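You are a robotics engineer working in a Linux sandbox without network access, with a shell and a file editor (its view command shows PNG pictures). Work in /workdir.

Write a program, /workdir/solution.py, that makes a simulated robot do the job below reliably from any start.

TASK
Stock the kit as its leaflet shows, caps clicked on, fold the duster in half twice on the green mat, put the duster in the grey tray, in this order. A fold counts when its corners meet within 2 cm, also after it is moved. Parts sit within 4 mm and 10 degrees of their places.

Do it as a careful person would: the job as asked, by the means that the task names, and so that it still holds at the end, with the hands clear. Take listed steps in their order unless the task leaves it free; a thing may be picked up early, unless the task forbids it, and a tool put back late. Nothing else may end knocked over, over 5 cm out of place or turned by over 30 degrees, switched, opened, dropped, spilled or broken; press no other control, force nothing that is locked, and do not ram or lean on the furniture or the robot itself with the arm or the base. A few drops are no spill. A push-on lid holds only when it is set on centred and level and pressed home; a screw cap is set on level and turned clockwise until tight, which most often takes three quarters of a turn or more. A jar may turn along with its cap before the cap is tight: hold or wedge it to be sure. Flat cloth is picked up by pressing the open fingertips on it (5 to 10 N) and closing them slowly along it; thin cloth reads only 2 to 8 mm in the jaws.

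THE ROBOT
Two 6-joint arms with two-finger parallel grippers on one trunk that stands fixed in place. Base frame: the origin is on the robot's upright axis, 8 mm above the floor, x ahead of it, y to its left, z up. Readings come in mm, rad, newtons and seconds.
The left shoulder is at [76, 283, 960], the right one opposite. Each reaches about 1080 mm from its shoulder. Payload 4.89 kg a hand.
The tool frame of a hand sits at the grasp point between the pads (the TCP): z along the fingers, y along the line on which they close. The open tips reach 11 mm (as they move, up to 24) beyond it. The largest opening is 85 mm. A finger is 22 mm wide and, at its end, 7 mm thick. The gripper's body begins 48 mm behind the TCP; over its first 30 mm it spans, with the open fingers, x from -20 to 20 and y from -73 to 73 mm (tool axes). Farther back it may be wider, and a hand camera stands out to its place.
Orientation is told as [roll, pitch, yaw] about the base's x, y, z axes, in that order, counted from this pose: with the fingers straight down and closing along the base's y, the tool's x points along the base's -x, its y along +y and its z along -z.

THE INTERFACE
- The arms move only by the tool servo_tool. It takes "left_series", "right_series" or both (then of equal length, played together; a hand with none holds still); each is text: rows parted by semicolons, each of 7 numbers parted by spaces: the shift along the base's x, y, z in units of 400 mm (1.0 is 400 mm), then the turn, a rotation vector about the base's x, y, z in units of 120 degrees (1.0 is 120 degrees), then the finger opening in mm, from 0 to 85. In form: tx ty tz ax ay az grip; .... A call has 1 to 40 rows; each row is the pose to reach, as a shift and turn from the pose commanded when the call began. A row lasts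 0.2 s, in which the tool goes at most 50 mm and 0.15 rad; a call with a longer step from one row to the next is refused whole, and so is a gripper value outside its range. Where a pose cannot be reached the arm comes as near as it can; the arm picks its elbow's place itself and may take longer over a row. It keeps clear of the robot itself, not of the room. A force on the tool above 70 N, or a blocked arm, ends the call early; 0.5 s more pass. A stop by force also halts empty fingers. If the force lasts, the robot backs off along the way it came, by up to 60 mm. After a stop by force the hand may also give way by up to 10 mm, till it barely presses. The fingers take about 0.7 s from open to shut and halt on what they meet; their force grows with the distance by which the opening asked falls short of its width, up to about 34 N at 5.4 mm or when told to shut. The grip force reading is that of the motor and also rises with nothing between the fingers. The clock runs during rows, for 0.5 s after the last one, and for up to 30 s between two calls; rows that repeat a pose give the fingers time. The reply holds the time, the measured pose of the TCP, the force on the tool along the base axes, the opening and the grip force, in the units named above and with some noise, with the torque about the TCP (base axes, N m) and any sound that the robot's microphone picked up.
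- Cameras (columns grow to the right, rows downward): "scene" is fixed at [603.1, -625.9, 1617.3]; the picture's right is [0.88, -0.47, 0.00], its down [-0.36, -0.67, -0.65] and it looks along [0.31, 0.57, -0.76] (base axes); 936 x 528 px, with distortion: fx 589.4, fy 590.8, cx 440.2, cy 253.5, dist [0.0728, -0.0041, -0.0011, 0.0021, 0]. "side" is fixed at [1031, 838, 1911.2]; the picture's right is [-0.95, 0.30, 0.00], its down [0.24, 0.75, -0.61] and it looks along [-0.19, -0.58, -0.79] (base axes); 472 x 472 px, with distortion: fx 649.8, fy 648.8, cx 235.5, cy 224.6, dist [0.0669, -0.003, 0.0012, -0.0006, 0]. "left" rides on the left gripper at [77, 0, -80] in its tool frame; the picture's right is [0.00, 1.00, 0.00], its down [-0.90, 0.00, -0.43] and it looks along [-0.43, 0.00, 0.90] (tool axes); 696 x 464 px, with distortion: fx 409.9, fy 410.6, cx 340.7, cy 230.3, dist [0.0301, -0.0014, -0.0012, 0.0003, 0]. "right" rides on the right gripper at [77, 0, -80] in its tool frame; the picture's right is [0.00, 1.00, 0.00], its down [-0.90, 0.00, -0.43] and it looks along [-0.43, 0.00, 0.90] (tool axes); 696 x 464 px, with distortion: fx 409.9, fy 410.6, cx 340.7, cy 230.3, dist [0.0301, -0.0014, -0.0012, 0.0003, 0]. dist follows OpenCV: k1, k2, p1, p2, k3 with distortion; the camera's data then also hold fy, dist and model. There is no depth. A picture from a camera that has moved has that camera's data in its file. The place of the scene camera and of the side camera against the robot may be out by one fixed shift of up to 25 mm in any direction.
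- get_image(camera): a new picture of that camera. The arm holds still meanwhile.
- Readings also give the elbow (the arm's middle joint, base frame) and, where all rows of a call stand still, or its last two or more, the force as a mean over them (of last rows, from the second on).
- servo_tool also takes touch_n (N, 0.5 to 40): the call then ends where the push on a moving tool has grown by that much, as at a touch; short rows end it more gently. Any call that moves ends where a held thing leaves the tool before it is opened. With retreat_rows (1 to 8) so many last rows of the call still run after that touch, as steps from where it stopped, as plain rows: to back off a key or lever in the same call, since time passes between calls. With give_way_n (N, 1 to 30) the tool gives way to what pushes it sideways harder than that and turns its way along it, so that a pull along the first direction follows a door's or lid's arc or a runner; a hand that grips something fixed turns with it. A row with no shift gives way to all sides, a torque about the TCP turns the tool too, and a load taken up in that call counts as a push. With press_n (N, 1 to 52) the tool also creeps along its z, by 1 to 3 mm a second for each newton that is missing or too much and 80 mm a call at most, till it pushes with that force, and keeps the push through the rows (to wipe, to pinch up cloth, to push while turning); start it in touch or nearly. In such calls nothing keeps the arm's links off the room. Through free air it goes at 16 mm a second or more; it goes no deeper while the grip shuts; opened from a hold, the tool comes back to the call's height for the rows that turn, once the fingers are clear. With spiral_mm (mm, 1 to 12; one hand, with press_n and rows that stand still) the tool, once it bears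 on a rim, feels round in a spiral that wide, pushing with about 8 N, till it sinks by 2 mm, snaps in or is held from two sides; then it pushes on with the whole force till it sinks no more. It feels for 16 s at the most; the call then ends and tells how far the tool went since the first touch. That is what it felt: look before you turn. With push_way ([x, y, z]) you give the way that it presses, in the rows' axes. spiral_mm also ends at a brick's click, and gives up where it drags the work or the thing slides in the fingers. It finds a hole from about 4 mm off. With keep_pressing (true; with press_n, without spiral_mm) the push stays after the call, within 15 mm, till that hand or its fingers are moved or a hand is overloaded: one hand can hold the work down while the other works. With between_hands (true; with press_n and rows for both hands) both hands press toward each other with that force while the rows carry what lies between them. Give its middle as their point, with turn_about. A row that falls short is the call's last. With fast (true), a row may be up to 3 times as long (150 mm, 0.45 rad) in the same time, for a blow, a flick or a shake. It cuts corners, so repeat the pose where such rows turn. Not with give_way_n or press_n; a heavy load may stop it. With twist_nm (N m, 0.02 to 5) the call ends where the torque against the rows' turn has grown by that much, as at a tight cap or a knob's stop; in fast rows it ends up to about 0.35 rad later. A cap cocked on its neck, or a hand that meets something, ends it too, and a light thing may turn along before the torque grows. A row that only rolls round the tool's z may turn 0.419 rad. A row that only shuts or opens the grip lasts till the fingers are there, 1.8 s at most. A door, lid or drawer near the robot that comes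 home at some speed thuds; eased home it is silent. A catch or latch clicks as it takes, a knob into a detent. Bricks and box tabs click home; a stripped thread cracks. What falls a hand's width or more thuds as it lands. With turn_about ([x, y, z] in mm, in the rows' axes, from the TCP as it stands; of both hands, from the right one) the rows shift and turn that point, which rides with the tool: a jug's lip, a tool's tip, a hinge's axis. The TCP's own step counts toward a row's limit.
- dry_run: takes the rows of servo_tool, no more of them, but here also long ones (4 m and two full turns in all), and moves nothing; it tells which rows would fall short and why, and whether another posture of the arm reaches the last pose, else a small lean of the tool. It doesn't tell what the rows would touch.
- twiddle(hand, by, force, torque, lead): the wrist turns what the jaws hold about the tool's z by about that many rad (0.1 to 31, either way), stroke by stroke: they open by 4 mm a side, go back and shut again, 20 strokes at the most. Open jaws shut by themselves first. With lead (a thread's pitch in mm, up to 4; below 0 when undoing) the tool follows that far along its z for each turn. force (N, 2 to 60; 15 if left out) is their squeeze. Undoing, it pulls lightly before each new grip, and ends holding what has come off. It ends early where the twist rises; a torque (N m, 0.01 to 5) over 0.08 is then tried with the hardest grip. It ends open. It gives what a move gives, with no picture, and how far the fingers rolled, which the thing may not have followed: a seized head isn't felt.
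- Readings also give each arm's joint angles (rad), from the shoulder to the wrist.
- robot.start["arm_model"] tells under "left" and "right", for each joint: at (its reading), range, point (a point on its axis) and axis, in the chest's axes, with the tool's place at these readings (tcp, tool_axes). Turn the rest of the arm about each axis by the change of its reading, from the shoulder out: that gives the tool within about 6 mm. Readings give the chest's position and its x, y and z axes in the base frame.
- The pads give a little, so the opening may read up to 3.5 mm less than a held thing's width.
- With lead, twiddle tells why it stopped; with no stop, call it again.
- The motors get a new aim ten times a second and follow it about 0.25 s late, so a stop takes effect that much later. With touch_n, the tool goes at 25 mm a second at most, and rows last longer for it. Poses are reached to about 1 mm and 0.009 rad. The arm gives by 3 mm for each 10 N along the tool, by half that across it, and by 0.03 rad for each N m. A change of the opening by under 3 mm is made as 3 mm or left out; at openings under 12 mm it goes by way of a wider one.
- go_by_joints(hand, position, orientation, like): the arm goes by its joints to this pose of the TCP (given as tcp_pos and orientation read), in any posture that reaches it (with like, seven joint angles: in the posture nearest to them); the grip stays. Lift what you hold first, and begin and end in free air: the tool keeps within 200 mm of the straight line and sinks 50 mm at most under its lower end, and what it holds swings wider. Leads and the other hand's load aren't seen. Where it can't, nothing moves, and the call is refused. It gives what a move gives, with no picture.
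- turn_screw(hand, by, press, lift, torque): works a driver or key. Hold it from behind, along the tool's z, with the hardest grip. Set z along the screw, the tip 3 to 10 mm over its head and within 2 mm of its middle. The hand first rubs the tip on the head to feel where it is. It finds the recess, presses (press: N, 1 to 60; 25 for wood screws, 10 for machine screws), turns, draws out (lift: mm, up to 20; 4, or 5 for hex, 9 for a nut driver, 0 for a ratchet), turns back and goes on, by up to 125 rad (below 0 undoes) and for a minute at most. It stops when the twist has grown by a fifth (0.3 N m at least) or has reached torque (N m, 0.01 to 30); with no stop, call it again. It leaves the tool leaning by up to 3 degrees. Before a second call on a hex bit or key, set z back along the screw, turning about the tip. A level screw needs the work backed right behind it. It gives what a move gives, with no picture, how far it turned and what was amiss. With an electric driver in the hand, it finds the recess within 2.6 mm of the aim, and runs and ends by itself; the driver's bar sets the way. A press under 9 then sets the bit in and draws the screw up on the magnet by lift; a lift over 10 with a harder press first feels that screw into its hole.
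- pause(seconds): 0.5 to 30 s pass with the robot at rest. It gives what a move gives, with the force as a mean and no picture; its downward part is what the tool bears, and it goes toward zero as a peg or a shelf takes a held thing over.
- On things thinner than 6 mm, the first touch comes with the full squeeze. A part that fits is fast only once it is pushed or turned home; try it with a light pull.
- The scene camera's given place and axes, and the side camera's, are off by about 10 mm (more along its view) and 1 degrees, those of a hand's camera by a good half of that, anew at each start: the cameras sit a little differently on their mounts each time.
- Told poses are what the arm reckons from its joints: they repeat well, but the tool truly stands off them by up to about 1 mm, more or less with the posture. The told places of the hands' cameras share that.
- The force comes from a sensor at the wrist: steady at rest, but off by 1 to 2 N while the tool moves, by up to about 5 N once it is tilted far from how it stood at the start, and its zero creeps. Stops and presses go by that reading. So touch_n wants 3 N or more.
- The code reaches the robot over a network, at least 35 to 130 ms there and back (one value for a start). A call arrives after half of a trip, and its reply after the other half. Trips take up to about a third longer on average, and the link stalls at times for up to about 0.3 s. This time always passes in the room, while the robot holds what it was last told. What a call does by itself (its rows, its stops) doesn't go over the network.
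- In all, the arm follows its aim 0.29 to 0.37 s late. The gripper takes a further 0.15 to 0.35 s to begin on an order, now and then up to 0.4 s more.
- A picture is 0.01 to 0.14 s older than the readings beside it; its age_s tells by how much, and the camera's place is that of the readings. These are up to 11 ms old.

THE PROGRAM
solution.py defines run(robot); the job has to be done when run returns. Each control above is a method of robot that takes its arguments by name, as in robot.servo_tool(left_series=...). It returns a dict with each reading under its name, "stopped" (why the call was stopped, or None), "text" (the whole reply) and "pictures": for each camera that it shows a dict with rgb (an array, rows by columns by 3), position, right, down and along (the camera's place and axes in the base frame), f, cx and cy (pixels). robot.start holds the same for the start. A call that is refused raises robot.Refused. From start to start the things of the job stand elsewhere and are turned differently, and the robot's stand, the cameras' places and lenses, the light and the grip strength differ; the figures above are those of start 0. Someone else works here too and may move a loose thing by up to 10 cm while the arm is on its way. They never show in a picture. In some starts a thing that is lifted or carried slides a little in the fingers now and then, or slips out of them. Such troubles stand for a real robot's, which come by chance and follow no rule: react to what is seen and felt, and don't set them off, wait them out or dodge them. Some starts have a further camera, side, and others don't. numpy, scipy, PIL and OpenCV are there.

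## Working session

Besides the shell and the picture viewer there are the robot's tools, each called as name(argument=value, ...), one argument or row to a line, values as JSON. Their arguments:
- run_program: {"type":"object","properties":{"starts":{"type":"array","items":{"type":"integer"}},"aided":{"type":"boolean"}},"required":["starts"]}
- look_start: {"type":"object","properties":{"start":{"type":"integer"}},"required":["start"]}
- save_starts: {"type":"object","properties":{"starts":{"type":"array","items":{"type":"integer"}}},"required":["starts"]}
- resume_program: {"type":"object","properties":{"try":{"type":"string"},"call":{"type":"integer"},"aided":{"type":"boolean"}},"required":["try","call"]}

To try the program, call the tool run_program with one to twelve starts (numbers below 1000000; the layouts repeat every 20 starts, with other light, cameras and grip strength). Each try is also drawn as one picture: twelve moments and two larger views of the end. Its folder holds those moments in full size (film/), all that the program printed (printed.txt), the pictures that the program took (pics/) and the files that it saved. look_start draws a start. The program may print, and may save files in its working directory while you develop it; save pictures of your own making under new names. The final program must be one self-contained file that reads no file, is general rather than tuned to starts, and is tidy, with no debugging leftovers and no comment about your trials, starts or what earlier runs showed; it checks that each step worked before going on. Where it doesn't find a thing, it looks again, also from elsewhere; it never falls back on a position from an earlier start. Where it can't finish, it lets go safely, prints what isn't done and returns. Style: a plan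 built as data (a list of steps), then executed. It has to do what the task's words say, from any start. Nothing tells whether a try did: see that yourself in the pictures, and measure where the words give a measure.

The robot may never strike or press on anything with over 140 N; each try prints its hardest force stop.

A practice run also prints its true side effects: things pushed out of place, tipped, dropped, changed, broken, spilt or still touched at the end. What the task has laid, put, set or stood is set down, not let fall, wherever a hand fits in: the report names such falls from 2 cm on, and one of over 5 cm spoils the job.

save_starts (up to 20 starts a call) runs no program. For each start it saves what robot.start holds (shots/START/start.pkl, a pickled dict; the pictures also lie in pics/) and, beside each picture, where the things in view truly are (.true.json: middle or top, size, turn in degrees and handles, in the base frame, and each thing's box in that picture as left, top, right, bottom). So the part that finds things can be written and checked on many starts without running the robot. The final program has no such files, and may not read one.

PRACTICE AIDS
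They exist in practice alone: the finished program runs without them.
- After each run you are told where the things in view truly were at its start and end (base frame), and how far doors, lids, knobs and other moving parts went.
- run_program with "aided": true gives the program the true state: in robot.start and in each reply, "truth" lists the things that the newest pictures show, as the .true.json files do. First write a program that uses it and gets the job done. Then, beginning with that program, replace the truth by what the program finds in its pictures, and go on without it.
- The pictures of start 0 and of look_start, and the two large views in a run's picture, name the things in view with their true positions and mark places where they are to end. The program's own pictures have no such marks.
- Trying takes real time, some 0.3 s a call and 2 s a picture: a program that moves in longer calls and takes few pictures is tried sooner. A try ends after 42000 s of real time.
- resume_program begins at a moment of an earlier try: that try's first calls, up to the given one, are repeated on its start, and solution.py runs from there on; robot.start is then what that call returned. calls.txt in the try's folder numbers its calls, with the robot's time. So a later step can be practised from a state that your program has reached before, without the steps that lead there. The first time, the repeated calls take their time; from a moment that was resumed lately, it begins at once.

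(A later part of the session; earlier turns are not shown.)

```bash
cd /workdir; cat src/30_kit* src/40_parts* src/50_plan*
```

```text
# ----------------------------------------------------------------------------------- the kit

SOCKET_Y = np.array([94.0, 48, 6, -28, -60, -96])
SOCKET_RADIUS = np.array([17.0, 17, 13, 8, 8, 10])
ROW = np.array([150.0, 0, 39.5])
SOCKET_FLOOR, TRAY_FLOOR, TRAY_SIZE = 8, 4, 224
RIMS = np.array([ROW + Y * y + lathe([(0, r)], 64) for y, r in zip(SOCKET_Y, SOCKET_RADIUS)])
PADS = np.array([[[6.5, y, 10.3], [-6.5, y, 10.3], [-9.7, y, 9], [-11, y, 5.8], [-11, y, -10],
                  [4, y, -10]] for y in (-42.6, 42.6)])
SEARCH_HEIGHT = 770
CALIBRATION_VIEWS = {"left": [(330, 0.3, 0, 1.2), (330, 0.3, 0, -1.2), (230, 0.5, 0, 0)],
                     "right": [(400, 0.7, 0, 0.8), (400, 0.7, 0, -0.8), (300, 0.7, 0, 0)]}


def spot_kit(shot):
    """The kit's rough frame, from its row of six dark holes, or None."""
    xs, ys, cell = np.arange(250, 1350, 1.5), np.arange(-800, 900, 1.5), 1.5
    grey = shot.at(shot.rgb.mean(2), lattice(xs, ys, [SEARCH_HEIGHT])).reshape(len(xs), -1)
    grey = cv2.GaussianBlur(np.nan_to_num(grey), (0, 0), 0.8)
    dark = grey < 0.62 * cv2.morphologyEx(grey, cv2.MORPH_CLOSE, np.ones((27, 27)))
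    _, _, stats, centres = cv2.connectedComponentsWithStats(dark.astype(np.uint8))
    radii = np.sqrt(stats[:, 4] / np.pi) * cell
    round_ones = (radii > 4) & (radii < 26) & (stats[:, 2:4].max(1) * cell < 2.7 * radii)
    holes, radii = centres[round_ones, ::-1] * cell + [xs[0], ys[0]], radii[round_ones]
    for first, last in permutations(holes, 2):
        along = (first - last) / np.ptp(SOCKET_Y)
        scale = norm(along)
        if not 0.7 < scale < 1.4:
            continue
        middle = first - along * SOCKET_Y[0]
        gaps = norm(middle + SOCKET_Y[:, None, None] * along - holes, axis=2)
        sizes = radii[gaps.argmin(1)] / scale
        if gaps.min(1).max() < 3 and np.abs(sizes - SOCKET_RADIUS).max() < 2.5:
            centre = shot.pose.p + (np.r_[middle, SEARCH_HEIGHT] - shot.pose.p) / scale
            axes = turn(Z * (bearing(along) - np.pi / 2))
            return Pose(centre - axes @ ROW, axes)
    return None


def search_kit(rig):
    """Looks for the kit in the first pictures, then from above all over the table."""
    def shots():
        yield from (Shot(picture) for picture in rig.robot.start["pictures"].values())
        for x, y in product((820, 650, 1000), (200, 450, -50)):
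            rig.go("left", rig.view_pose("left", np.array([x, y, SEARCH_HEIGHT]), 430, 0.5))
            yield rig.look("left")

    for rough in filter(None, map(spot_kit, shots())):
        rig.go("left", rig.view_pose("left", rough(ROW), 380, 0.45))
        kit = spot_kit(rig.look("left"))
        if kit:
            return kit
    raise Setback("the kit is not to be seen")


def rough_mount(fingers, mount):
    """The shift of a hand's camera that brings the open pads onto their outline in a picture."""
    edges = np.linspace(PADS[:, [0, 3]], PADS[:, [1, 4]], 8)
    outward = 1.5 * np.array([Z, -X])
    shifts = lattice(np.arange(-20, 21), np.arange(-20, 21), np.arange(-24, 25, 2))
    grey = np.log(cv2.GaussianBlur(fingers.rgb.mean(2), (0, 0), 1.5) + 0.03)
    outer, inner = (sample(grey, fingers.pixels(spots.reshape(-1, 3) - shifts[:, None]))
                    for spots in mount.inverse([edges + outward, edges - outward]))
    return shifts[np.argmax(np.nan_to_num(np.minimum(outer - inner, 0.6)).mean(1))]


def calibrate(rig, hand, kit):
    """Finds a camera's true mount and its colour cast, from the fingers and the sockets."""
    rig.trim[hand], rig.gain[hand] = np.zeros(6), np.ones(3)
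    shots = []
    for view in CALIBRATION_VIEWS[hand]:
        rig.go(hand, rig.view_pose(hand, kit(ROW), *view))
        shots.append(rig.look(hand))
    fingers, mount = Shot(rig.robot.start["pictures"][hand]), rig.mount[hand]
    fingers.rgb = np.mean([shot.rgb for shot in (fingers, *shots)], 0)
    shift = rough_mount(fingers, mount)
    sightings = (spot + shot.pose.R @ shift for shot in shots[::-1] if (spot := spot_kit(shot)))
    kit = next(sightings, kit)

    def kit_at(numbers):
        return kit.nudged(np.r_[numbers[6:9], 0, 0, numbers[9]])

    def appearances(numbers, points):
        return [shot.pixels(shot.pose.nudged(numbers[:6]).inverse(kit_at(numbers)(points)))
                for shot in shots]

    def model(numbers):
        pads = fingers.pixels(mount.nudged(numbers[:6]).inverse(PADS))
        return [*pads, *np.concatenate(appearances(numbers, RIMS))]

    images = [(fingers.rgb, fingers.darkness())] * len(PADS)
    for shot in shots:
        images += [(shot.rgb, shot.darkness())] * len(RIMS)
    numbers, seen = fit_outlines(model, images, [8] * 3 + [10] * 3 + [20] * 4, (10, 6, 3, 2),
                                 np.r_[shift, np.zeros(7)], [10, 10] + [1] * (len(images) - 2))
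    if seen[:2].min() < 0.3 or seen[2:].reshape(len(shots), -1).mean(1).min() < 0.4:
        raise Setback(f"the {hand} camera could not be calibrated")
    top = appearances(numbers, ROW + lattice([-24, 24], np.arange(-100, 101, 10), [0]))
    greys = np.vstack([sample(shot.rgb, pixels) for shot, pixels in zip(shots, top)])
    rig.trim[hand], rig.gain[hand] = numbers[:6], 0.5 / np.nanmedian(greys, 0)
    return kit_at(numbers)


# --------------------------------------------------------------------------------- the parts

@dataclass(frozen=True)
class Kind:
    """A sort of part. Its coloured body and its head are (height, radius) pairs from its foot."""
    name: str
    colour: str
    body: tuple
    head: tuple
    keep_free: float
    sunk: float = 0

    @property
    def radius(self):
        return max(radius for _, radius in self.body)

    @property
    def barrel(self):
        return max(height for height, radius in self.body if radius > 0.8 * self.radius)

    @property
    def length(self):
        return (self.body + self.head)[-1][0]


HOLDER_FLOOR = 6
NECK = ((68, 6.2), (78, 6.2), (80, 4.1))
BRISTLES = ((88, 5), (104, 5.5))
FLASK = ((0, 15), (1.5, 16), (60, 16), (68, 8))
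HANDLE = ((0, 6), (1.5, 7), (75, 7), (78, 6))
WHITE = Kind("white bottle", "white", FLASK, NECK, 38)
TEAL = Kind("teal bottle", "teal", FLASK, NECK, 38)
TUBE = Kind("swab tube", "purple", ((0, 11), (1.5, 12), (60, 12), (68, 7.7)), NECK, 38)
SOFT = Kind("red brush", "red", HANDLE, BRISTLES, 50, 22)
BRASS = Kind("yellow brush", "yellow", HANDLE, BRISTLES, 50, 22)
PEN = Kind("pen", "black", ((0, 8), (1.5, 9), (78, 9)), ((86, 5.5), (98, 1)), 50, 22)
CAP = Kind("bottle cap", "orange", ((0, 10.5), (1, 11), (16, 11), (18, 9.5)), (), 1.5)
PEN_CAP = Kind("pen cap", "blue", ((0, 9), (21, 9), (25, 7.3)), (), -1)
SOCKETS = [Kind("socket", "dark", ((0, radius),), (), 0) for radius in SOCKET_RADIUS]


@dataclass(eq=False)
class Part:
    """A part whose pose has its origin at the foot and z toward the head."""
    kind: Kind
    pose: Pose

    @property
    def upright(self):
        return self.pose.axis[2] > 0.95

    @property
    def tall(self):
        return self.upright and bool(self.kind.head)

    @property
    def middle(self):
        return self.pose(Z * self.kind.barrel / 2)

    def reversed(self):
        return Part(self.kind, self.pose.turned(np.pi * self.pose.R[:, 0], self.middle))

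    def body(self, sunk):
        """What shows of the body when it stands that deep in a hole, with the gap round it."""
        mouth = [(sunk, self.kind.radius + 1)] if sunk else []
        return self.pose(lathe(mouth + [ring for ring in self.kind.body if ring[0] >= sunk], 48))

    def solid(self):
        return self.pose(lathe(self.kind.body + self.kind.head))


def likeness(shots, kind, feet, axis, sunk):
    """For trial places of a part, how well its colour fills its outline and ends there."""
    spots = [(share, angle) for share in (0, 0.25, 0.5, 0.75, 1) for angle in (0, np.pi)]
    spots += [(0, -np.pi * k / 4) for k in (1, 2, 3)]
    spots += [] if kind.head else [(1, np.pi * k / 4) for k in (1, 2, 3)]
    shares, angles = np.array(spots).T[..., None, None]
    spine = feet + axis * (sunk + shares * (kind.barrel - sunk))
    contrasts = []
    for shot in shots:
        sight = unit(spine[4] - shot.pose.p)
        across = unit(np.cross(axis, sight))
        across, along = across * np.cos(angles), np.cross(sight, across) * np.sin(angles)
        rim = spine + kind.radius * (across + along * np.abs(sight @ axis)[:, None])
        mask, outward = shot.mask(kind.colour), 2.5 * (across + along)
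        rays, top = rim + outward - shot.pose.p, spine[8] - shot.pose.p
        slope = rays @ axis + 1e-9
        behind_top = norm(rays * (top @ axis / slope)[..., None] - top, axis=-1) < kind.radius + 1
        contrast = shot.at(mask, rim - outward) - shot.at(mask, rim + outward)
        contrasts.append(np.where(behind_top, np.nan, contrast))
    contrasts = np.vstack(contrasts)
    return np.nansum(contrasts, 0) / (np.isfinite(contrasts).sum(0) + 0.7 * len(spots))


def body_images(shots, part):
    """Each picture with the mask of a part's body, less what its own head may cover."""
    head = part.pose(lathe([(part.kind.body[-1][0], 5), *part.kind.head]))
    return [(shot.rgb, np.where(shot.cover(head) & bool(part.kind.head), np.nan,
                                shot.mask(part.kind.colour))) for shot in shots]


def refine(shots, part, sunk, spread, reaches=(8, 4, 2)):
    """The part moved onto its outline in the pictures, and the fit, 1 for one whole outline."""
    solids, images = [part.pose.inverse(part.body(sunk))], body_images(shots, part)
    if part.kind.head is NECK:
        solids.append(lathe(NECK))
        images += [(shot.rgb, shot.mask("white")) for shot in shots]

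    def pose_at(numbers):
        return part.pose.turned(numbers[3:] / 1000, part.middle) + numbers[:3]

    def model(numbers):
        return [shot.project(pose_at(numbers)(solid)) for solid in solids for shot in shots]

    numbers, seen = fit_outlines(model, images, spread, reaches)
    return Part(part.kind, pose_at(numbers)), norm(seen[:len(shots)])


STANDING = np.array([5, 5, 1e-3, 1e-3, 1e-3, 1e-3])
HELD = np.array([3, 3, 0.3, 60, 60, 1e-3])
LYING = np.array([5, 5, 0.3, 20, 20, 200])


def sharpen(shots, part):
    """Refines the pose of a loose part."""
    if abs(part.pose.axis[2]) > 0.95:
        return refine(shots, part, part.kind.sunk, STANDING)
    return refine(shots, part, 0, LYING)


def spot_parts(shots, kit, kind, count, area):
    """Up to count loose parts of a kind at the given spots, standing or lying, likeliest first."""
    floor = known_relief(kit, []).widened(min(kind.radius - 3, 6))
    ground, half = area * LEVEL + Z * floor.at(area)[:, None], kind.barrel / 2
    ring = lathe([(0, 0.7 * kind.radius)], 4)[:, None, :2]
    stances = [(Z * (half + HOLDER_FLOOR * bool(kind.sunk)), [Z], kind.sunk),
               (Z * kind.radius, toward(np.arange(0, np.pi, 3 / (half + kind.radius))), 0)]
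    trials = []
    for rise, directions, sunk in stances:
        hits = np.array([sample(shot.mask(kind.colour), shot.project(ground + rise) + ring).mean(0)
                         for shot in shots])
        middles = (ground + rise)[np.nansum(hits, 0) > 0.45 * np.isfinite(hits).sum(0) + 0.3]
        for axis in directions if len(middles) else []:
            feet, axes = middles - axis * half, np.tile(axis, (len(middles), 1))
            trials.append(np.c_[likeness(shots, kind, feet, axis, sunk), feet, axes, middles])
    trials, found = np.vstack(trials or [np.zeros((0, 10))]), []
    trials = trials[np.argsort(-trials[:, 0])]
    while len(found) < count + 3 and len(trials) and trials[0, 0] > 0.22:
        scores, (feet, axes, middles) = trials[:, 0], np.hsplit(trials[:, 1:], 3)
        close = norm(middles - middles[0], axis=1) < 1.8 * kind.radius
        likely = np.flatnonzero(close & (scores > 0.6 * scores[0]))
        best_of_each_stance = likely[np.unique(axes[likely].round(), True, axis=0)[1]]
        rivals = [(scores[n], *sharpen(shots, Part(kind, Pose(feet[n], turn(swing(Z, axes[n]))))))
                  for n in best_of_each_stance]
        score, part, fit = max(rivals, key=lambda rival: rival[0] * rival[2])
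        found.append((score * min(fit, 1) * (1.3 if part.upright else 1), part))
        trials = trials[~close]
    found.sort(key=lambda item: -item[0])
    return [part for merit, part in found[:count] if merit > 0.25]


# ------------------------------------------------------------------------ obstacles and grasps

# Ways to close in on a part: the play between it and the open fingers, how far off their middle
# it lies, and how far their closing line slants.
APPROACHES = [(12, 0, 0), (6, 0, 0), (6, -3, 0), (6, 3, 0),
              (6, 0, -0.13), (6, 0, 0.13), (6, 0, -0.24), (6, 0, 0.24)]
LEAVE_PLAY = 4
LYING_SLOPE = 0.2
LOW_CLUTTER = 32


def hand_points(opening):
    """Points all over the hand and its camera, in the tool's frame."""
    housings = [((-56, -30), (-18, 18), (-122, -85)), ((62, 102), (-22, 22), (-120, -82)),
                ((38, 62), (-10, 10), (-130, -108))]
    points = [lathe([(-height, 38) for height in range(104, 243, 12)], 24)]
    for index, box in enumerate(finger_boxes(opening) + housings):
        spacing = 4 if index < 4 else 9
        grid = lattice(*(np.linspace(a, b, 2 + int(abs(b - a) / spacing)) for a, b in box))
        points.append(grid[((grid == grid.min(0)) | (grid == grid.max(0))).any(1)])
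    return np.vstack(points)


WRIST_SHELL = lathe(64 * toward(np.linspace(np.pi / 2, np.pi, 8))[:, :2], 36)


def arm_points(hand, pose, local):
    """The hand's points at a pose, with the undersides of the wrist joints."""
    points = pose(local) - 8 * Z * (local[:, 2:] < -30)
    return np.vstack([points, *(joint + WRIST_SHELL for joint in wrist(hand, pose)[0])])


def disc(radius):
    return cv2.getStructuringElement(cv2.MORPH_ELLIPSE, (2 * radius + 1,) * 2)


def opened(mask, radius):
    """The mask without its pieces narrower than a disc."""
    return cv2.morphologyEx(mask.astype(np.uint8), cv2.MORPH_OPEN, disc(radius)) > 0


class Relief:
    """Heights over the table, in cells of 1 mm laid out along the kit's axes."""
    XS, YS = np.arange(-300, 520), np.arange(-300, 620)

    def __init__(self, frame, heights=None):
        self.frame = frame
        flat = np.zeros((len(self.XS), len(self.YS)), np.uint8)
        self.heights = flat if heights is None else heights

    def cells(self, points):
        cells = (self.frame.inverse(points)[:, :2] - [self.XS[0], self.YS[0]]).round()
        return np.clip(cells, 0, np.subtract(self.heights.shape, 1)).astype(np.int32)

    def footprint(self, points):
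        hull = cv2.convexHull(np.ascontiguousarray(self.cells(points)[:, ::-1]))
        return cv2.fillConvexPoly(np.zeros_like(self.heights), hull, 1)

    def add(self, points):
        height = np.uint8(np.clip(points[:, 2].max() - self.frame.p[2], 0, 255))
        self.heights = np.maximum(self.heights, self.footprint(points) * height)

    def widened(self, margin):
        return Relief(self.frame, cv2.dilate(self.heights, disc(margin)))

    def at(self, points):
        return self.heights[tuple(self.cells(points).T)] + self.frame.p[2]

    def depth(self, points):
        """How deep the deepest of the points lies; below zero where all are clear."""
        return np.max(self.at(points) - points[:, 2])


def known_relief(kit, parts):
    """The kit and the given parts."""
    relief = Relief(kit)
    for box in (((118, 182), (-120, 120), [ROW[2]]), ((-118, -109), (-120, 120), [27]),
                ((109, 118), (-120, 120), [27]), ((-118, 118), (112, 120), [27]),
                ((-118, 118), (-120, -112), [27]), ((-118, 118), (-120, 120), [TRAY_FLOOR])):
        relief.add(kit(lattice(*box)))
    for part in parts:
        profile = part.kind.body + part.kind.head
        for piece in zip(profile) if part.upright else [profile]:
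            relief.add(part.pose(lathe(piece)))
    return relief


def clutter_relief(shots, kit, parts):
    """Other things, from where no picture shows bare table: low, large, or the leaning leaflet."""
    relief = Relief(kit)
    ground = kit(lattice(relief.XS[::2], relief.YS[::2], [0])).reshape(len(relief.XS) // 2, -1, 3)

    def views(*colours):
        return np.array([shot.at(sum(map(shot.mask, colours)), ground) for shot in shots])

    bare = views("table", "green", "pink")
    covered = np.isfinite(bare).any(0) & ~np.any([opened(view > 0.5, 1) for view in bare], 0)
    covered &= np.cumsum(np.any([opened(view > 0.9, 4) for view in bare], 0), 0) > 0
    for own in (kit(lattice([-125, 205], [-128, 126], [0])), *(part.solid() for part in parts)):
        covered &= relief.footprint(own)[::2, ::2] == 0
    low = opened(covered, 4)
    large = opened(~opened(~low, 8), 20)
    paper = large & (np.cumsum(large & opened((views("white") > 0.5).any(0), 3), 0) > 0)
    heights = np.maximum(low * LOW_CLUTTER, np.where(paper, 4 * np.cumsum(large, 0), 110 * large))
    heights = np.pad(np.minimum(heights, 255)[1:-1, 1:-1], 1).astype(np.uint8)
    relief = Relief(kit, heights.repeat(2, 0).repeat(2, 1))
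    held = [part.pose.p for part in parts if part.kind.sunk and part.upright
            and part.pose.p[2] < kit.p[2] + HOLDER_FLOOR + 1]
    if len(held) > 1:
        block = lattice([-26, 26], [-23, 23], [24]) @ turn(Z * bearing(held[0] - held[-1])).T
        relief.add(np.vstack([foot + block for foot in held]))
    return relief


class Room:
    """What the left arm has to keep clear of."""

    def __init__(self, kit, parts, clutter):
        known = known_relief(kit, parts)
        self.layers = [(known.widened(margin), price)
                       for margin, price in ((0, np.inf), (2, 6), (4, 4), (8, 3), (15, 1))]
        self.layers += [(clutter.widened(margin), price) for margin, price in ((2, 15), (15, 3))]

    def price(self, pose, local):
        points = arm_points("left", pose, local)
        return sum(price for relief, price in self.layers if relief.depth(points) > 0)

    def crowding(self, points):
        return sum(np.mean(relief.at(points) > points[:, 2] + 3) for relief, _ in self.layers)

    def lift_needed(self, points):
        return max(relief.depth(points) for relief, _ in self.layers) + 15


@dataclass
class Lane:
    """A room in which the hand has to go on by a stroke."""
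    room: Room
    stroke: np.ndarray

    def price(self, pose, local):
        return max(self.room.price(pose + gone, local) for gone in np.linspace(0, self.stroke, 5))


@dataclass
class Grasp:
    """A part's pose in the tool's frame, and the tool's poses where it takes and leaves it."""
    price: float = np.inf
    opening: float = OPEN
    hold: Pose = None
    take: Pose = None
    leave: Pose = None


def tool_axes(axis, pitched, slant=0):
    """The tool's axes that close across a part, held at that pitch, and point down enough."""
    if abs(axis[2]) > LYING_SLOPE:
        closing = unit(np.cross(axis, toward(np.radians(np.arange(0, 360, 6)))))
    else:
        closing = unit(np.cross(axis, [Z, -Z])) @ turn(axis * slant)
    axes = np.stack([np.cross(closing, axis), closing, 0 * closing + axis], -1) @ pitched.T
    return axes[axes[:, 2, 2] < -0.5]


def hold_pose(kind, pitched, ups, higher):
    """Where a part sits in the fingers, so that their tips clear what it rests on at both ends."""
    tip, axis = tip_reach(2 * kind.radius), pitched[:, 2]
    corners = lattice([-11, 11], [-kind.radius - 10, kind.radius + 10], [tip])
    centre, along = Z * (tip - 10), kind.barrel / 2
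    for up in sorted(ups, key=lambda up: abs(up @ axis)):
        above = np.max((centre - corners) @ up)
        if abs(up @ axis) < LYING_SLOPE:
            centre = centre - up * (X + Z) * max(0, above - kind.radius + 1.5)
        else:
            along = kind.keep_free + higher + above if up @ axis > 0 else kind.length - 1.5 - above
    return Pose(centre - axis * along, pitched)


def cheapest(room, axes, foot, hold, local, bound):
    """Of the tool poses with those axes that have the part at foot, the best one and its price."""
    poses = Pose(foot - axes @ hold.p, axes)
    _, stretch, roll = wrist("left", poses)
    stretch = np.maximum(stretch, wrist("left", poses + Z * 70)[1] - 8)
    prices = 6 * np.arccos(np.minimum(-axes[:, 2, 2], 1)) ** 2 + 0.5 * np.abs(roll)
    prices += np.maximum(stretch - 770, 0) / 35
    cramped = wrist("left", poses + -75 * poses.axis)[1] < MIN_STRETCH
    prices[cramped | (stretch > MAX_STRETCH) | (np.abs(roll) > MAX_ROLL)] = np.inf
    best = np.inf, None
    for index in np.argsort(prices):
        if prices[index] >= min(best[0], bound):
            break
        pose = Pose(poses.p[index], axes[index])
        price = prices[index] + room.price(pose, local)
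        best = (price, pose) if price < best[0] else best
    return best


def plan_grasp(room, part, goal, room_at_goal):
    """The grasp with the most room and least lean that brings a part to the goal."""
    best, width = Grasp(), 2 * part.kind.radius
    narrow = hand_points(width + LEAVE_PLAY)
    heights = (0, 5, 10) if part.kind.head else (0, 3)
    for higher, (play, aside, slant) in product(heights, APPROACHES):
        surcharge = (higher + 12 - play) / 3 + 2 * abs(aside) + 100 * abs(slant)
        wide = hand_points(width + play)
        for pitch in sorted(np.radians(np.arange(-180, 180, 5)), key=abs):
            pitched, bound = turn(Y * (np.pi - pitch)), best.price - surcharge
            takes, leaves = tool_axes(part.pose.axis, pitched, slant), tool_axes(goal.axis, pitched)
            if bound < 0 or not (len(takes) and len(leaves)):
                continue
            hold = hold_pose(part.kind, pitched, [takes[0, 2], leaves[0, 2]], higher)
            first, take = cheapest(room, takes, part.pose.p, hold + Y * aside, wide, bound)
            if first < bound:
                second, leave = cheapest(room_at_goal, leaves, goal.p, hold, narrow, bound - first)
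                if first + second < bound:
                    best = Grasp(first + second + surcharge, width + play, hold, take, leave)
    return best


def plan_draw(room, part, kit):
    """The pose with the shut fingertips on a part, and the stroke to slide or roll it free."""
    solid, along = part.solid(), toward(bearing(part.pose.axis + 0.01 * kit.R[:, 0]))
    slide, roll = 35 * along, 1.4 * part.kind.radius * np.cross(along, Z)
    top = part.middle * LEVEL + Z * solid[:, 2].max()
    stroke = min(slide, -slide, roll, -roll, key=lambda stroke: norm(top + stroke - kit.p) / 300
                 + room.crowding(solid + stroke / 2) + room.crowding(solid + stroke))
    bound, best, shut = np.inf, None, hand_points(0)
    for pitch, ahead in product((0, 0.2, -0.2, 0.4, -0.4, 0.7, -0.7), range(-4, 9, 2)):
        axes, surcharge = tool_axes(Z, turn(Y * (np.pi - pitch))), 80 * abs(pitch) + 4 * ahead
        tip = Pose(lowest_tip(axes[0]) @ axes[0], DOWN)
        price, pose = cheapest(Lane(room, stroke), axes, top + ahead * unit(stroke), tip, shut,
                               bound - surcharge)
        if price + surcharge < bound:
            bound, best = price + surcharge, pose
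    if not best:
        raise Setback(f"there is no way to get at the {part.kind.name}")
    return best, stroke
```

```bash
cd /workdir; cat src/60_bench* src/90_run*
```

```text
# ---------------------------------------------------------------------------------- stocking

STOCK = {WHITE: 1, TEAL: 1, TUBE: 1, SOFT: 1, BRASS: 1, PEN: 1, CAP: 3, PEN_CAP: 1}
CAP_SEAT = {CAP: 68, PEN_CAP: 78}
SURVEY_VIEWS = [(200, 100, 0.35, -0.5), (200, 330, 0.35, 0.5), (20, 330, 0.35, 1.0),
                (-150, 300, 0.25, 0.6), (-150, 100, 0.3, -0.6), (20, 120, 0.35, -0.8)]
FURTHER_VIEWS = [(-100, -150, 0.4, -0.5), (180, -150, 0.5, 0.0)]
# How the kit may have moved since the last look: along its x and y, and turned (mrad).
CLOSE_SHIFTS = lattice(np.arange(-15, 16, 1.5), np.arange(-15, 16, 1.5), [-3, 3])
NEAR_SHIFTS = lattice(np.arange(-15, 16, 1.5), np.arange(-15, 16, 1.5), np.arange(-45, 46, 15))
FAR_SHIFTS = lattice(np.arange(-120, 121, 4), np.arange(-120, 121, 4), np.arange(-400, 401, 50))
REGRASP_PRICE = 4
FAIR_FIT = 0.33
FAR_OUT, RAKE_SLANT, RAKE_STROKE = 1050, 0.45, 120


def bore_shade(shot, cap):
    """How bright the middle of a cap's foot is against its rim; NaN where that is not in view."""
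    middle, rim = cap.pose(lathe([(0, 1), (0, 3)])), cap.pose(lathe([(0, cap.kind.radius - 2)]))
    facing = unit(cap.pose.p - shot.pose.p) @ cap.pose.axis
    if facing > 0.3 and shot.at(shot.mask(cap.kind.colour), rim).mean() > 0.7:
        brightness = shot.rgb.max(2)
        return np.median(shot.at(brightness, middle)) / np.median(shot.at(brightness, rim))
    return np.nan


def head_contrast(shot, part):
    """How much the place of a lying part's head stands out from what is beside it."""
    spine = part.pose(Z * np.linspace(part.kind.body[-1][0] + 3, part.kind.length - 3, 8)[:, None])
    beside = 11 * unit(np.cross(part.pose.axis, part.middle - shot.pose.p))
    left, middle, right = (shot.at(shot.rgb, spine + side * beside) for side in (-1, 0, 1))
    return np.nansum(np.minimum(norm(middle - left, axis=1), norm(middle - right, axis=1)))


class Bench:
    """The kit and its parts as last seen, and the left hand's work on them."""

    def __init__(self, rig):
        self.rig = rig
        self.kit = self.clutter = self.held = self.taken_at = self.untaken = None
        self.loose, self.stacks = [], [[] for _ in SOCKET_Y]

    def locate(self):
        """Finds the kit and calibrates both hands' cameras on its empty sockets."""
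        self.rig.park("right")
        kit = search_kit(self.rig)
        self.rig.park("left")
        calibrate(self.rig, "right", kit)
        self.rig.park("right")
        self.kit = calibrate(self.rig, "left", kit)
        self.clutter = Relief(self.kit)

    def seat(self, kind, index):
        foot = [ROW[0], SOCKET_Y[index], SOCKET_FLOOR + CAP_SEAT.get(kind, 0)]
        return Part(kind, Pose(self.kit(foot), self.kit.R))

    def fitted(self, but=None):
        return [self.seat(kind, index) for index, stack in enumerate(self.stacks) if index != but
                for kind in stack]

    def room(self, but_part=None, but_socket=None):
        parts = [part for part in self.loose if part is not but_part] + self.fitted(but_socket)
        return Room(self.kit, parts, self.clutter)

    def lift_needed(self, room, pose):
        local = hand_points(self.rig.opening["left"])
        local = np.vstack([local, self.held.solid()]) if self.held else local
        return room.lift_needed(arm_points("left", pose, local))

    def travel(self, goal):
        """Rises as far as the way calls for, crosses over and comes down to the goal."""
        now, room = self.rig.pose("left"), self.room()
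        level = max(pose.p[2] + self.lift_needed(room, pose)
                    for pose in trace({"left": [now, goal]}, 15)["left"])
        above = [pose + Z * (level - pose.p[2]) for pose in (now, goal) if level > pose.p[2] + 1]
        self.rig.go("left", *(in_range("left", pose) for pose in above), goal, step=35)

    def look_from(self, pose):
        """A picture from that pose or above it, in which a held part has to show in its place."""
        self.travel(in_range("left", pose + Z * max(self.lift_needed(self.room(), pose), 0)))
        shot = self.rig.look("left")
        if self.held:
            covered = shot.cover(self.rig.pose("left")(self.held.solid()))
            if shot.coloured(COLOURS[self.held.kind.colour])[covered].mean() < 0.06:
                raise Setback(f"the {self.held.kind.name} has slipped from between the pads")
            shot.hidden |= covered
        return shot

    def look_at(self, target, distance, tilt, side=0.0):
        return self.look_from(self.rig.view_pose("left", target, distance, tilt, side, side))

    def survey(self):
        """Finds the loose parts and what else stands about; looks farther if some are missing."""
        self.rig.opening["left"] = OPEN
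        wanted, shots = Counter(STOCK) - Counter(part.kind for part in self.fitted()), []
        for views, rightmost in ((SURVEY_VIEWS, -150), (FURTHER_VIEWS, -290)):
            shots += [self.look_at(self.kit([x, y, 20]), 380, *view) for x, y, *view in views]
            for shot, part in product(shots, self.fitted()):
                shot.hidden |= shot.cover(part.solid())
            area = self.kit(lattice(np.arange(-220, 400, 2), np.arange(rightmost, 470, 2), [0]))
            area = area[self.clutter.widened(15).at(area) < area[:, 2] + LOW_CLUTTER + 1]
            self.loose = [part for kind, count in wanted.items()
                          for part in spot_parts(shots, self.kit, kind, count, area)]
            self.clutter = clutter_relief(shots, self.kit, self.loose)
            if len(self.loose) == wanted.total():
                break

    def track_kit(self, shot, shifts, index=None):
        """Follows the kit by what its sockets show, one above all; gives how well each fits."""
        row = self.kit + self.kit.R @ ROW
        tops = [self.seat(stack[-1], slot) if stack else Part(SOCKETS[slot], row + row.R @ Y * y)
                for slot, (stack, y) in enumerate(zip(self.stacks, SOCKET_Y))]
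        depths = [max(row.p[2] - top.pose.p[2], 0) for top in tops]
        bodies = [row.inverse(top.body(sunk)) for top, sunk in zip(tops, depths)]
        spins, scores = turn(Z * shifts[:, 2:] / 1000), 0
        for top, sunk in zip(tops, depths):
            feet = row(spins @ row.inverse(top.pose.p) + shifts * LEVEL)
            scores += likeness([shot], top.kind, feet, Z, sunk)

        def row_at(numbers):
            return row.nudged(np.r_[numbers * LEVEL, numbers * Z])

        rough = shifts[scores.argmax()]
        images = [body_images([shot], Part(top.kind, row_at(rough) @ row.inverse @ top.pose))[0]
                  for top in tops]
        numbers, seen = fit_outlines(
            lambda numbers: [shot.project(row_at(numbers)(body)) for body in bodies], images,
            np.ptp(shifts, 0) / 4, (6, 3, 2), rough, [1 + 2 * (slot == index) for slot in range(6)])
        if (np.median(seen) if index is None else seen[index]) > FAIR_FIT:
            self.kit = row_at(numbers) @ row.inverse @ self.kit
        return seen

    def check_socket(self, index, axes):
        """Tells whether a socket looks as it should from close by, the tool having those axes."""
        top = self.kit(ROW + Y * SOCKET_Y[index] + Z * 35 * bool(self.stacks[index]))
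        poses = [Pose(top - axes @ [10, aside, 115], axes) for aside in (-40, 40)]
        return any(self.track_kit(self.look_from(pose), CLOSE_SHIFTS, index)[index] > FAIR_FIT
                   for pose in sorted(poses, key=lambda pose: wrist("left", pose)[1]))

    def review(self):
        """Finds the kit afresh, also where it was moved; gives how well each socket fits."""
        for distance, shifts in ((270, NEAR_SHIFTS), (380, FAR_SHIFTS)):
            seen = self.track_kit(self.look_at(self.kit(ROW), distance, 0.5), shifts)
            if np.median(seen) > FAIR_FIT:
                return seen
        raise Setback("the kit is not to be seen")

    def orient(self, part):
        """The part as close looks show it: standing or lying, and its foot at the right end."""
        if part.tall:
            return part
        shot = self.look_at(part.middle, 230, 0.15)
        near = part.middle + lattice(np.arange(-9, 10, 1.5), np.arange(-9, 10, 1.5), [0])
        part = [*spot_parts([shot], self.kit, part.kind, 1, near), part][0]
        if part.kind.head:
            ends = [sharpen([shot], end)[0] for end in (part, part.reversed())]
            return max(ends, key=lambda end: head_contrast(shot, end))
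        outward = turn(-Z * bearing(part.middle - SHOULDER["left"]))
        ends = sorted([part, part.reversed()], key=lambda end: (Z - X) @ outward @ end.pose.axis)
        for tilt, end in product((0.25, 0.45) if part.upright else (0.7, 0.45), ends):
            side = 0 if part.upright else bearing(outward @ end.pose.axis)
            shot = self.look_at(end.pose.p, 200, tilt, side)
            end = sharpen([shot], end)[0]
            if np.isfinite(shade := bore_shade(shot, end)):
                return end if shade < 0.73 else sharpen([shot], end.reversed())[0]
        raise Setback(f"the {part.kind.name} is not where it was")

    def holding(self):
        return self.held and -4 < self.rig.width("left") - 2 * self.held.kind.radius < 2.5

    def take(self, part, grasp):
        """Looks once more from close by, closes on the part and checks that it is in the jaws."""
        rig, name = self.rig, part.kind.name
        rig.opening["left"] = grasp.opening
        self.travel(grasp.take + -75 * grasp.take.axis)
        seen, fit = sharpen([rig.look("left")], part)
        if fit < FAIR_FIT:
            raise Setback(f"the {name} is not where it was")
        take = seen.pose @ part.pose.inverse @ grasp.take
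        if not rig.follow({"left": [take + -60 * take.axis, take]}, touch_n=6):
            rig.settle("left", 0 * Z, take.p)
        elif norm(rig.pose("left").p - take.p) > 3:
            raise Setback(f"the hand met something on its way to the {name}")
        rig.grip("left", 2 * part.kind.radius - 7)
        self.taken_at = rig.pose("left")
        self.held = Part(part.kind, self.taken_at.inverse @ take @ grasp.hold)
        self.held.pose += -Y * self.held.middle
        if not self.holding():
            raise Setback(f"the {name} is not in the jaws")
        self.untaken = None
        self.loose.remove(part)
        rig.go("left", self.taken_at + Z * 25, step=10)

    def check_hold(self, axes):
        """Sees how the part sits in the fingers; gives the tool's axes that have it upright."""
        shot, hand = self.rig.look("left"), self.rig.pose("left")
        part = Part(self.held.kind, hand @ self.held.pose)
        part, fit = refine([shot], part, 0, HELD, (12, 6, 3, 2))
        if fit > FAIR_FIT:
            self.held.pose = hand.inverse @ part.pose
        return turn(swing(axes @ self.held.pose.axis, Z)) @ axes

    def lower(self, axes, foot, depth):
        """Lines the held part up depth above its place and lets it down till it touches."""
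        rig, point = self.rig, self.held.pose.p
        entry = Pose(foot - axes @ point + Z * (depth + 5), axes)
        self.travel(entry + Z * 18)
        if not rig.follow({"left": [entry]}, touch_n=4):
            rig.settle("left", point, entry(point))
            if not rig.shift("left", -Z * (depth + 12), touch_n=4):
                raise Setback(f"the {self.held.kind.name} found nothing to rest on")
        if not self.holding():
            raise Setback(f"the {self.held.kind.name} has slipped out")

    def height_over(self, place):
        return self.rig.pose("left")(self.held.pose.p)[2] - place[2]

    def release(self):
        self.rig.relax("left")
        self.rig.grip("left", max(2 * self.held.kind.radius, self.rig.width("left")) + LEAVE_PLAY)
        self.held = None
        self.rig.shift("left", -55 * self.rig.pose("left").axis, step=20)

    def route(self, part, index):
        """The grasp for a part, and where to lay it in the tray if it is better taken twice."""
        room, goal = self.room(part), (self.seat(part.kind, index).pose, self.room(part, index))
        grasp, stage = plan_grasp(room, part, *goal), None
        best = grasp.price - REGRASP_PRICE
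        for axis in toward(np.arange(8) * np.pi / 4) if best > 8 and not part.upright else []:
            foot = self.kit([-30, 0, TRAY_FLOOR + part.kind.radius]) - axis * part.kind.length / 2
            laid = Part(part.kind, Pose(foot, turn(swing(Z, axis))))
            first = plan_grasp(room, part, laid.pose, room)
            if (price := first.price + plan_grasp(room, laid, *goal).price) < best:
                best, grasp, stage = price, first, laid
        return grasp, stage

    def rake_in(self, part):
        """Draws a part that is out of reach nearer with a brush's handle; puts the brush back."""
        brushes = [other for other in self.loose if other.kind.body == HANDLE and other.upright]
        outward, ways = bearing(part.middle - SHOULDER["left"]), []
        for brush, side in product(brushes, (-1, 1)):
            along, draw = toward(outward + side * (RAKE_SLANT + np.array([0, np.pi / 2])))
            behind = np.min((part.solid() - part.middle) @ draw) - brush.kind.radius - 5
            foot = part.middle * LEVEL + 9 * along + behind * draw + Z * (self.kit.p[2] + 9.5)
            room, stroke = self.room(brush), RAKE_STROKE * draw
            start = Pose(foot, turn(swing(Z, Z / 2 - along)))
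            grasp = plan_grasp(room, brush, start, Lane(room, stroke))
            if grasp.hold:
                price = grasp.price + room.lift_needed(part.solid() + stroke)
                ways.append((price, brush, grasp, stroke))
        if not ways:
            raise Setback(f"the {part.kind.name} is out of reach")
        _, brush, grasp, stroke = min(ways, key=lambda way: way[0])
        self.take(brush, grasp)
        self.travel(grasp.leave)
        self.rig.shift("left", stroke, step=4, touch_n=6)
        self.let_go()
        self.survey()

    def draw_out(self, part):
        """Presses the shut fingertips on a part that lies badly and draws it toward more room."""
        rig, self.untaken = self.rig, None
        pose, stroke = plan_draw(self.room(part), part, self.kit)
        rig.opening["left"] = 0
        self.travel(pose + 25 * Z)
        if rig.shift("left", -30 * Z, step=3, touch_n=4):
            rig.shift("left", stroke, step=2, press_n=4, push_way=[0, 0, -1])
        rig.shift("left", 30 * Z, step=10)
        self.survey()

    def fetch(self, kind, index):
        """Takes a part so that it can go to its seat; gives the tool's axes there."""
        for patience in range(10):
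            if kind not in (part.kind for part in self.loose):
                self.survey()
            number = next((n for n, part in enumerate(self.loose) if part.kind is kind), None)
            if number is None:
                raise Setback(f"no {kind.name} is to be seen")
            part = self.loose[number]
            if self.untaken and norm(part.middle - self.untaken.middle) < 12 and not part.tall:
                self.draw_out(part)
                continue
            self.untaken = part
            part = self.loose[number] = self.orient(part)
            grasp, stage = self.route(part, index)
            if not grasp.hold or grasp.price > 35 + 4 * patience and not part.tall:
                if norm(part.middle - SHOULDER["left"]) > FAR_OUT:
                    self.rake_in(part)
                continue
            self.take(part, grasp)
            if not stage:
                return grasp.leave.R
            self.lower(grasp.leave.R, stage.pose.p, 2)
            self.release()
            self.loose.insert(0, stage)
        raise Setback(f"the {kind.name} cannot be fetched")

    def insert(self, kind, index, depth, snug):
        """Brings a part to its seat, which is that deep, and works it down to within snug of it."""
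        rig, axes = self.rig, self.fetch(kind, index)
        for _ in range(3):
            if not self.check_socket(index, axes):
                self.review()
                continue
            foot = self.seat(kind, index).pose.p
            rig.clicked = False
            self.lower(axes, foot, depth)
            if self.height_over(foot) > 4:
                rig.shift("left", -Z * (depth + 6), step=4, touch_n=10)
            for spiral in (7, 9):
                if self.height_over(foot) > snug and not rig.clicked:
                    rig.press("left", 8, spiral_mm=spiral)
            if self.height_over(foot) <= snug or rig.clicked:
                self.release()
                self.stacks[index].append(kind)
                return self.confirm(index, axes)
            if abs(depth - self.height_over(foot)) < 8:
                self.held.pose += self.held.pose.axis * (depth - 1 - self.height_over(foot))
            rig.shift("left", 25 * Z)
            axes = self.check_hold(axes) if kind.head else axes
        raise Setback(f"the {kind.name} does not go into its place")

    def confirm(self, index, axes):
        """Makes sure that the part last put in a socket is there."""
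        if not self.check_socket(index, axes) and self.review()[index] < FAIR_FIT:
            raise Setback(f"the {self.stacks[index].pop().name} is not in its place")

    def press_home(self, index):
        """Presses on a cap with the shut fingertips, harder each time, till it clicks."""
        rig, cap = self.rig, self.seat(self.stacks[index][-1], index)
        above = cap.pose(Z * (cap.kind.length + 15))
        axes = turn(Z * bearing(above - SHOULDER["left"])) @ DOWN
        axes = within_reach("left", Pose(above + Z * tip_reach(0), axes), above).R
        tip = lowest_tip(axes)
        rig.opening["left"] = 0
        self.travel(Pose(above - tip, axes))
        rig.settle("left", tip @ axes, above)
        for force in (24, 40):
            if not rig.clicked:
                rest = (rig.pose("left").p + tip - above)[2] + 35
                rig.shift("left", -Z * rest, step=3, touch_n=force)
        if not rig.clicked:
            rig.press("left", 50)
        rig.shift("left", 30 * Z, step=8)
        self.confirm(index, axes)

    def stand(self, kind, index):
        """Stands a part in its socket."""
        if kind not in self.stacks[index]:
            self.insert(kind, index, ROW[2] - SOCKET_FLOOR, 14)

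    def cap(self, kind, index):
        """Sets a cap on the part in a socket and clicks it on."""
        if kind not in self.stacks[index]:
            self.insert(kind, index, self.stacks[index][0].length - CAP_SEAT[kind], 6.5)
        for _ in range(2):
            if not self.rig.clicked:
                self.press_home(index)
        if not self.rig.clicked:
            raise Setback(f"the {kind.name} has not clicked")

    def let_go(self):
        """Puts back what the hand still holds and draws the hand clear."""
        if self.holding():
            with suppress(Setback):
                self.lower(self.taken_at.R, self.taken_at(self.held.pose.p), self.held.kind.sunk)
        if self.held:
            self.release()
        else:
            self.rig.shift("left", -40 * self.rig.pose("left").axis)

    def recover(self):
        if self.kit:
            self.review()
            self.survey()


# ---------------------------------------------------------------------------------- the plan

# The parts in the leaflet's order, each with its socket, counted from the left.
LEAFLET = [(WHITE, 0), (TEAL, 1), (TUBE, 2), (CAP, 0), (CAP, 1), (CAP, 2),
           (SOFT, 3), (BRASS, 4), (PEN, 5), (PEN_CAP, 5)]
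TRIES = 4


@dataclass(frozen=True)
class Step:
    """One thing to do. Its action checks its own outcome; its worker tidies up after a setback."""
    aim: str
    worker: Bench | Duster
    action: Callable
    arguments: tuple = ()


def build_plan(rig):
    bench = Bench(rig)
    duster = Duster(rig, bench)
    return [
        Step("find the kit", bench, bench.locate),
        *(Step(f"fit the {kind.name} at socket {index + 1}", bench,
               bench.cap if kind in CAP_SEAT else bench.stand, (kind, index))
          for kind, index in LEAFLET),
        Step("find the duster", duster, duster.find),
        Step("fold the duster in half", duster, duster.fold_once),
        Step("fold the duster in half again", duster, duster.fold_again),
        Step("lay the duster in the tray", duster, duster.stow),
    ]


def execute(step, troubles):
    """Tries a step, letting go and looking afresh after each setback; tells whether it worked."""
    for attempt in range(TRIES):
        try:
            if attempt:
                step.worker.recover()
            step.action(*step.arguments)
            return True
        except troubles as trouble:
            print(f"Setback in the step '{step.aim}': {trouble}")
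            with suppress(*troubles):
                step.worker.let_go()
    return False


def run(robot):
    rig, troubles = Rig(robot), (Setback, robot.Refused)
    plan = build_plan(rig)
    while plan and execute(plan[0], troubles):
        plan.pop(0)
    rig.withdraw()
    print(f"Not done: {'; '.join(step.aim for step in plan)}." if plan else "The job is done.")
```

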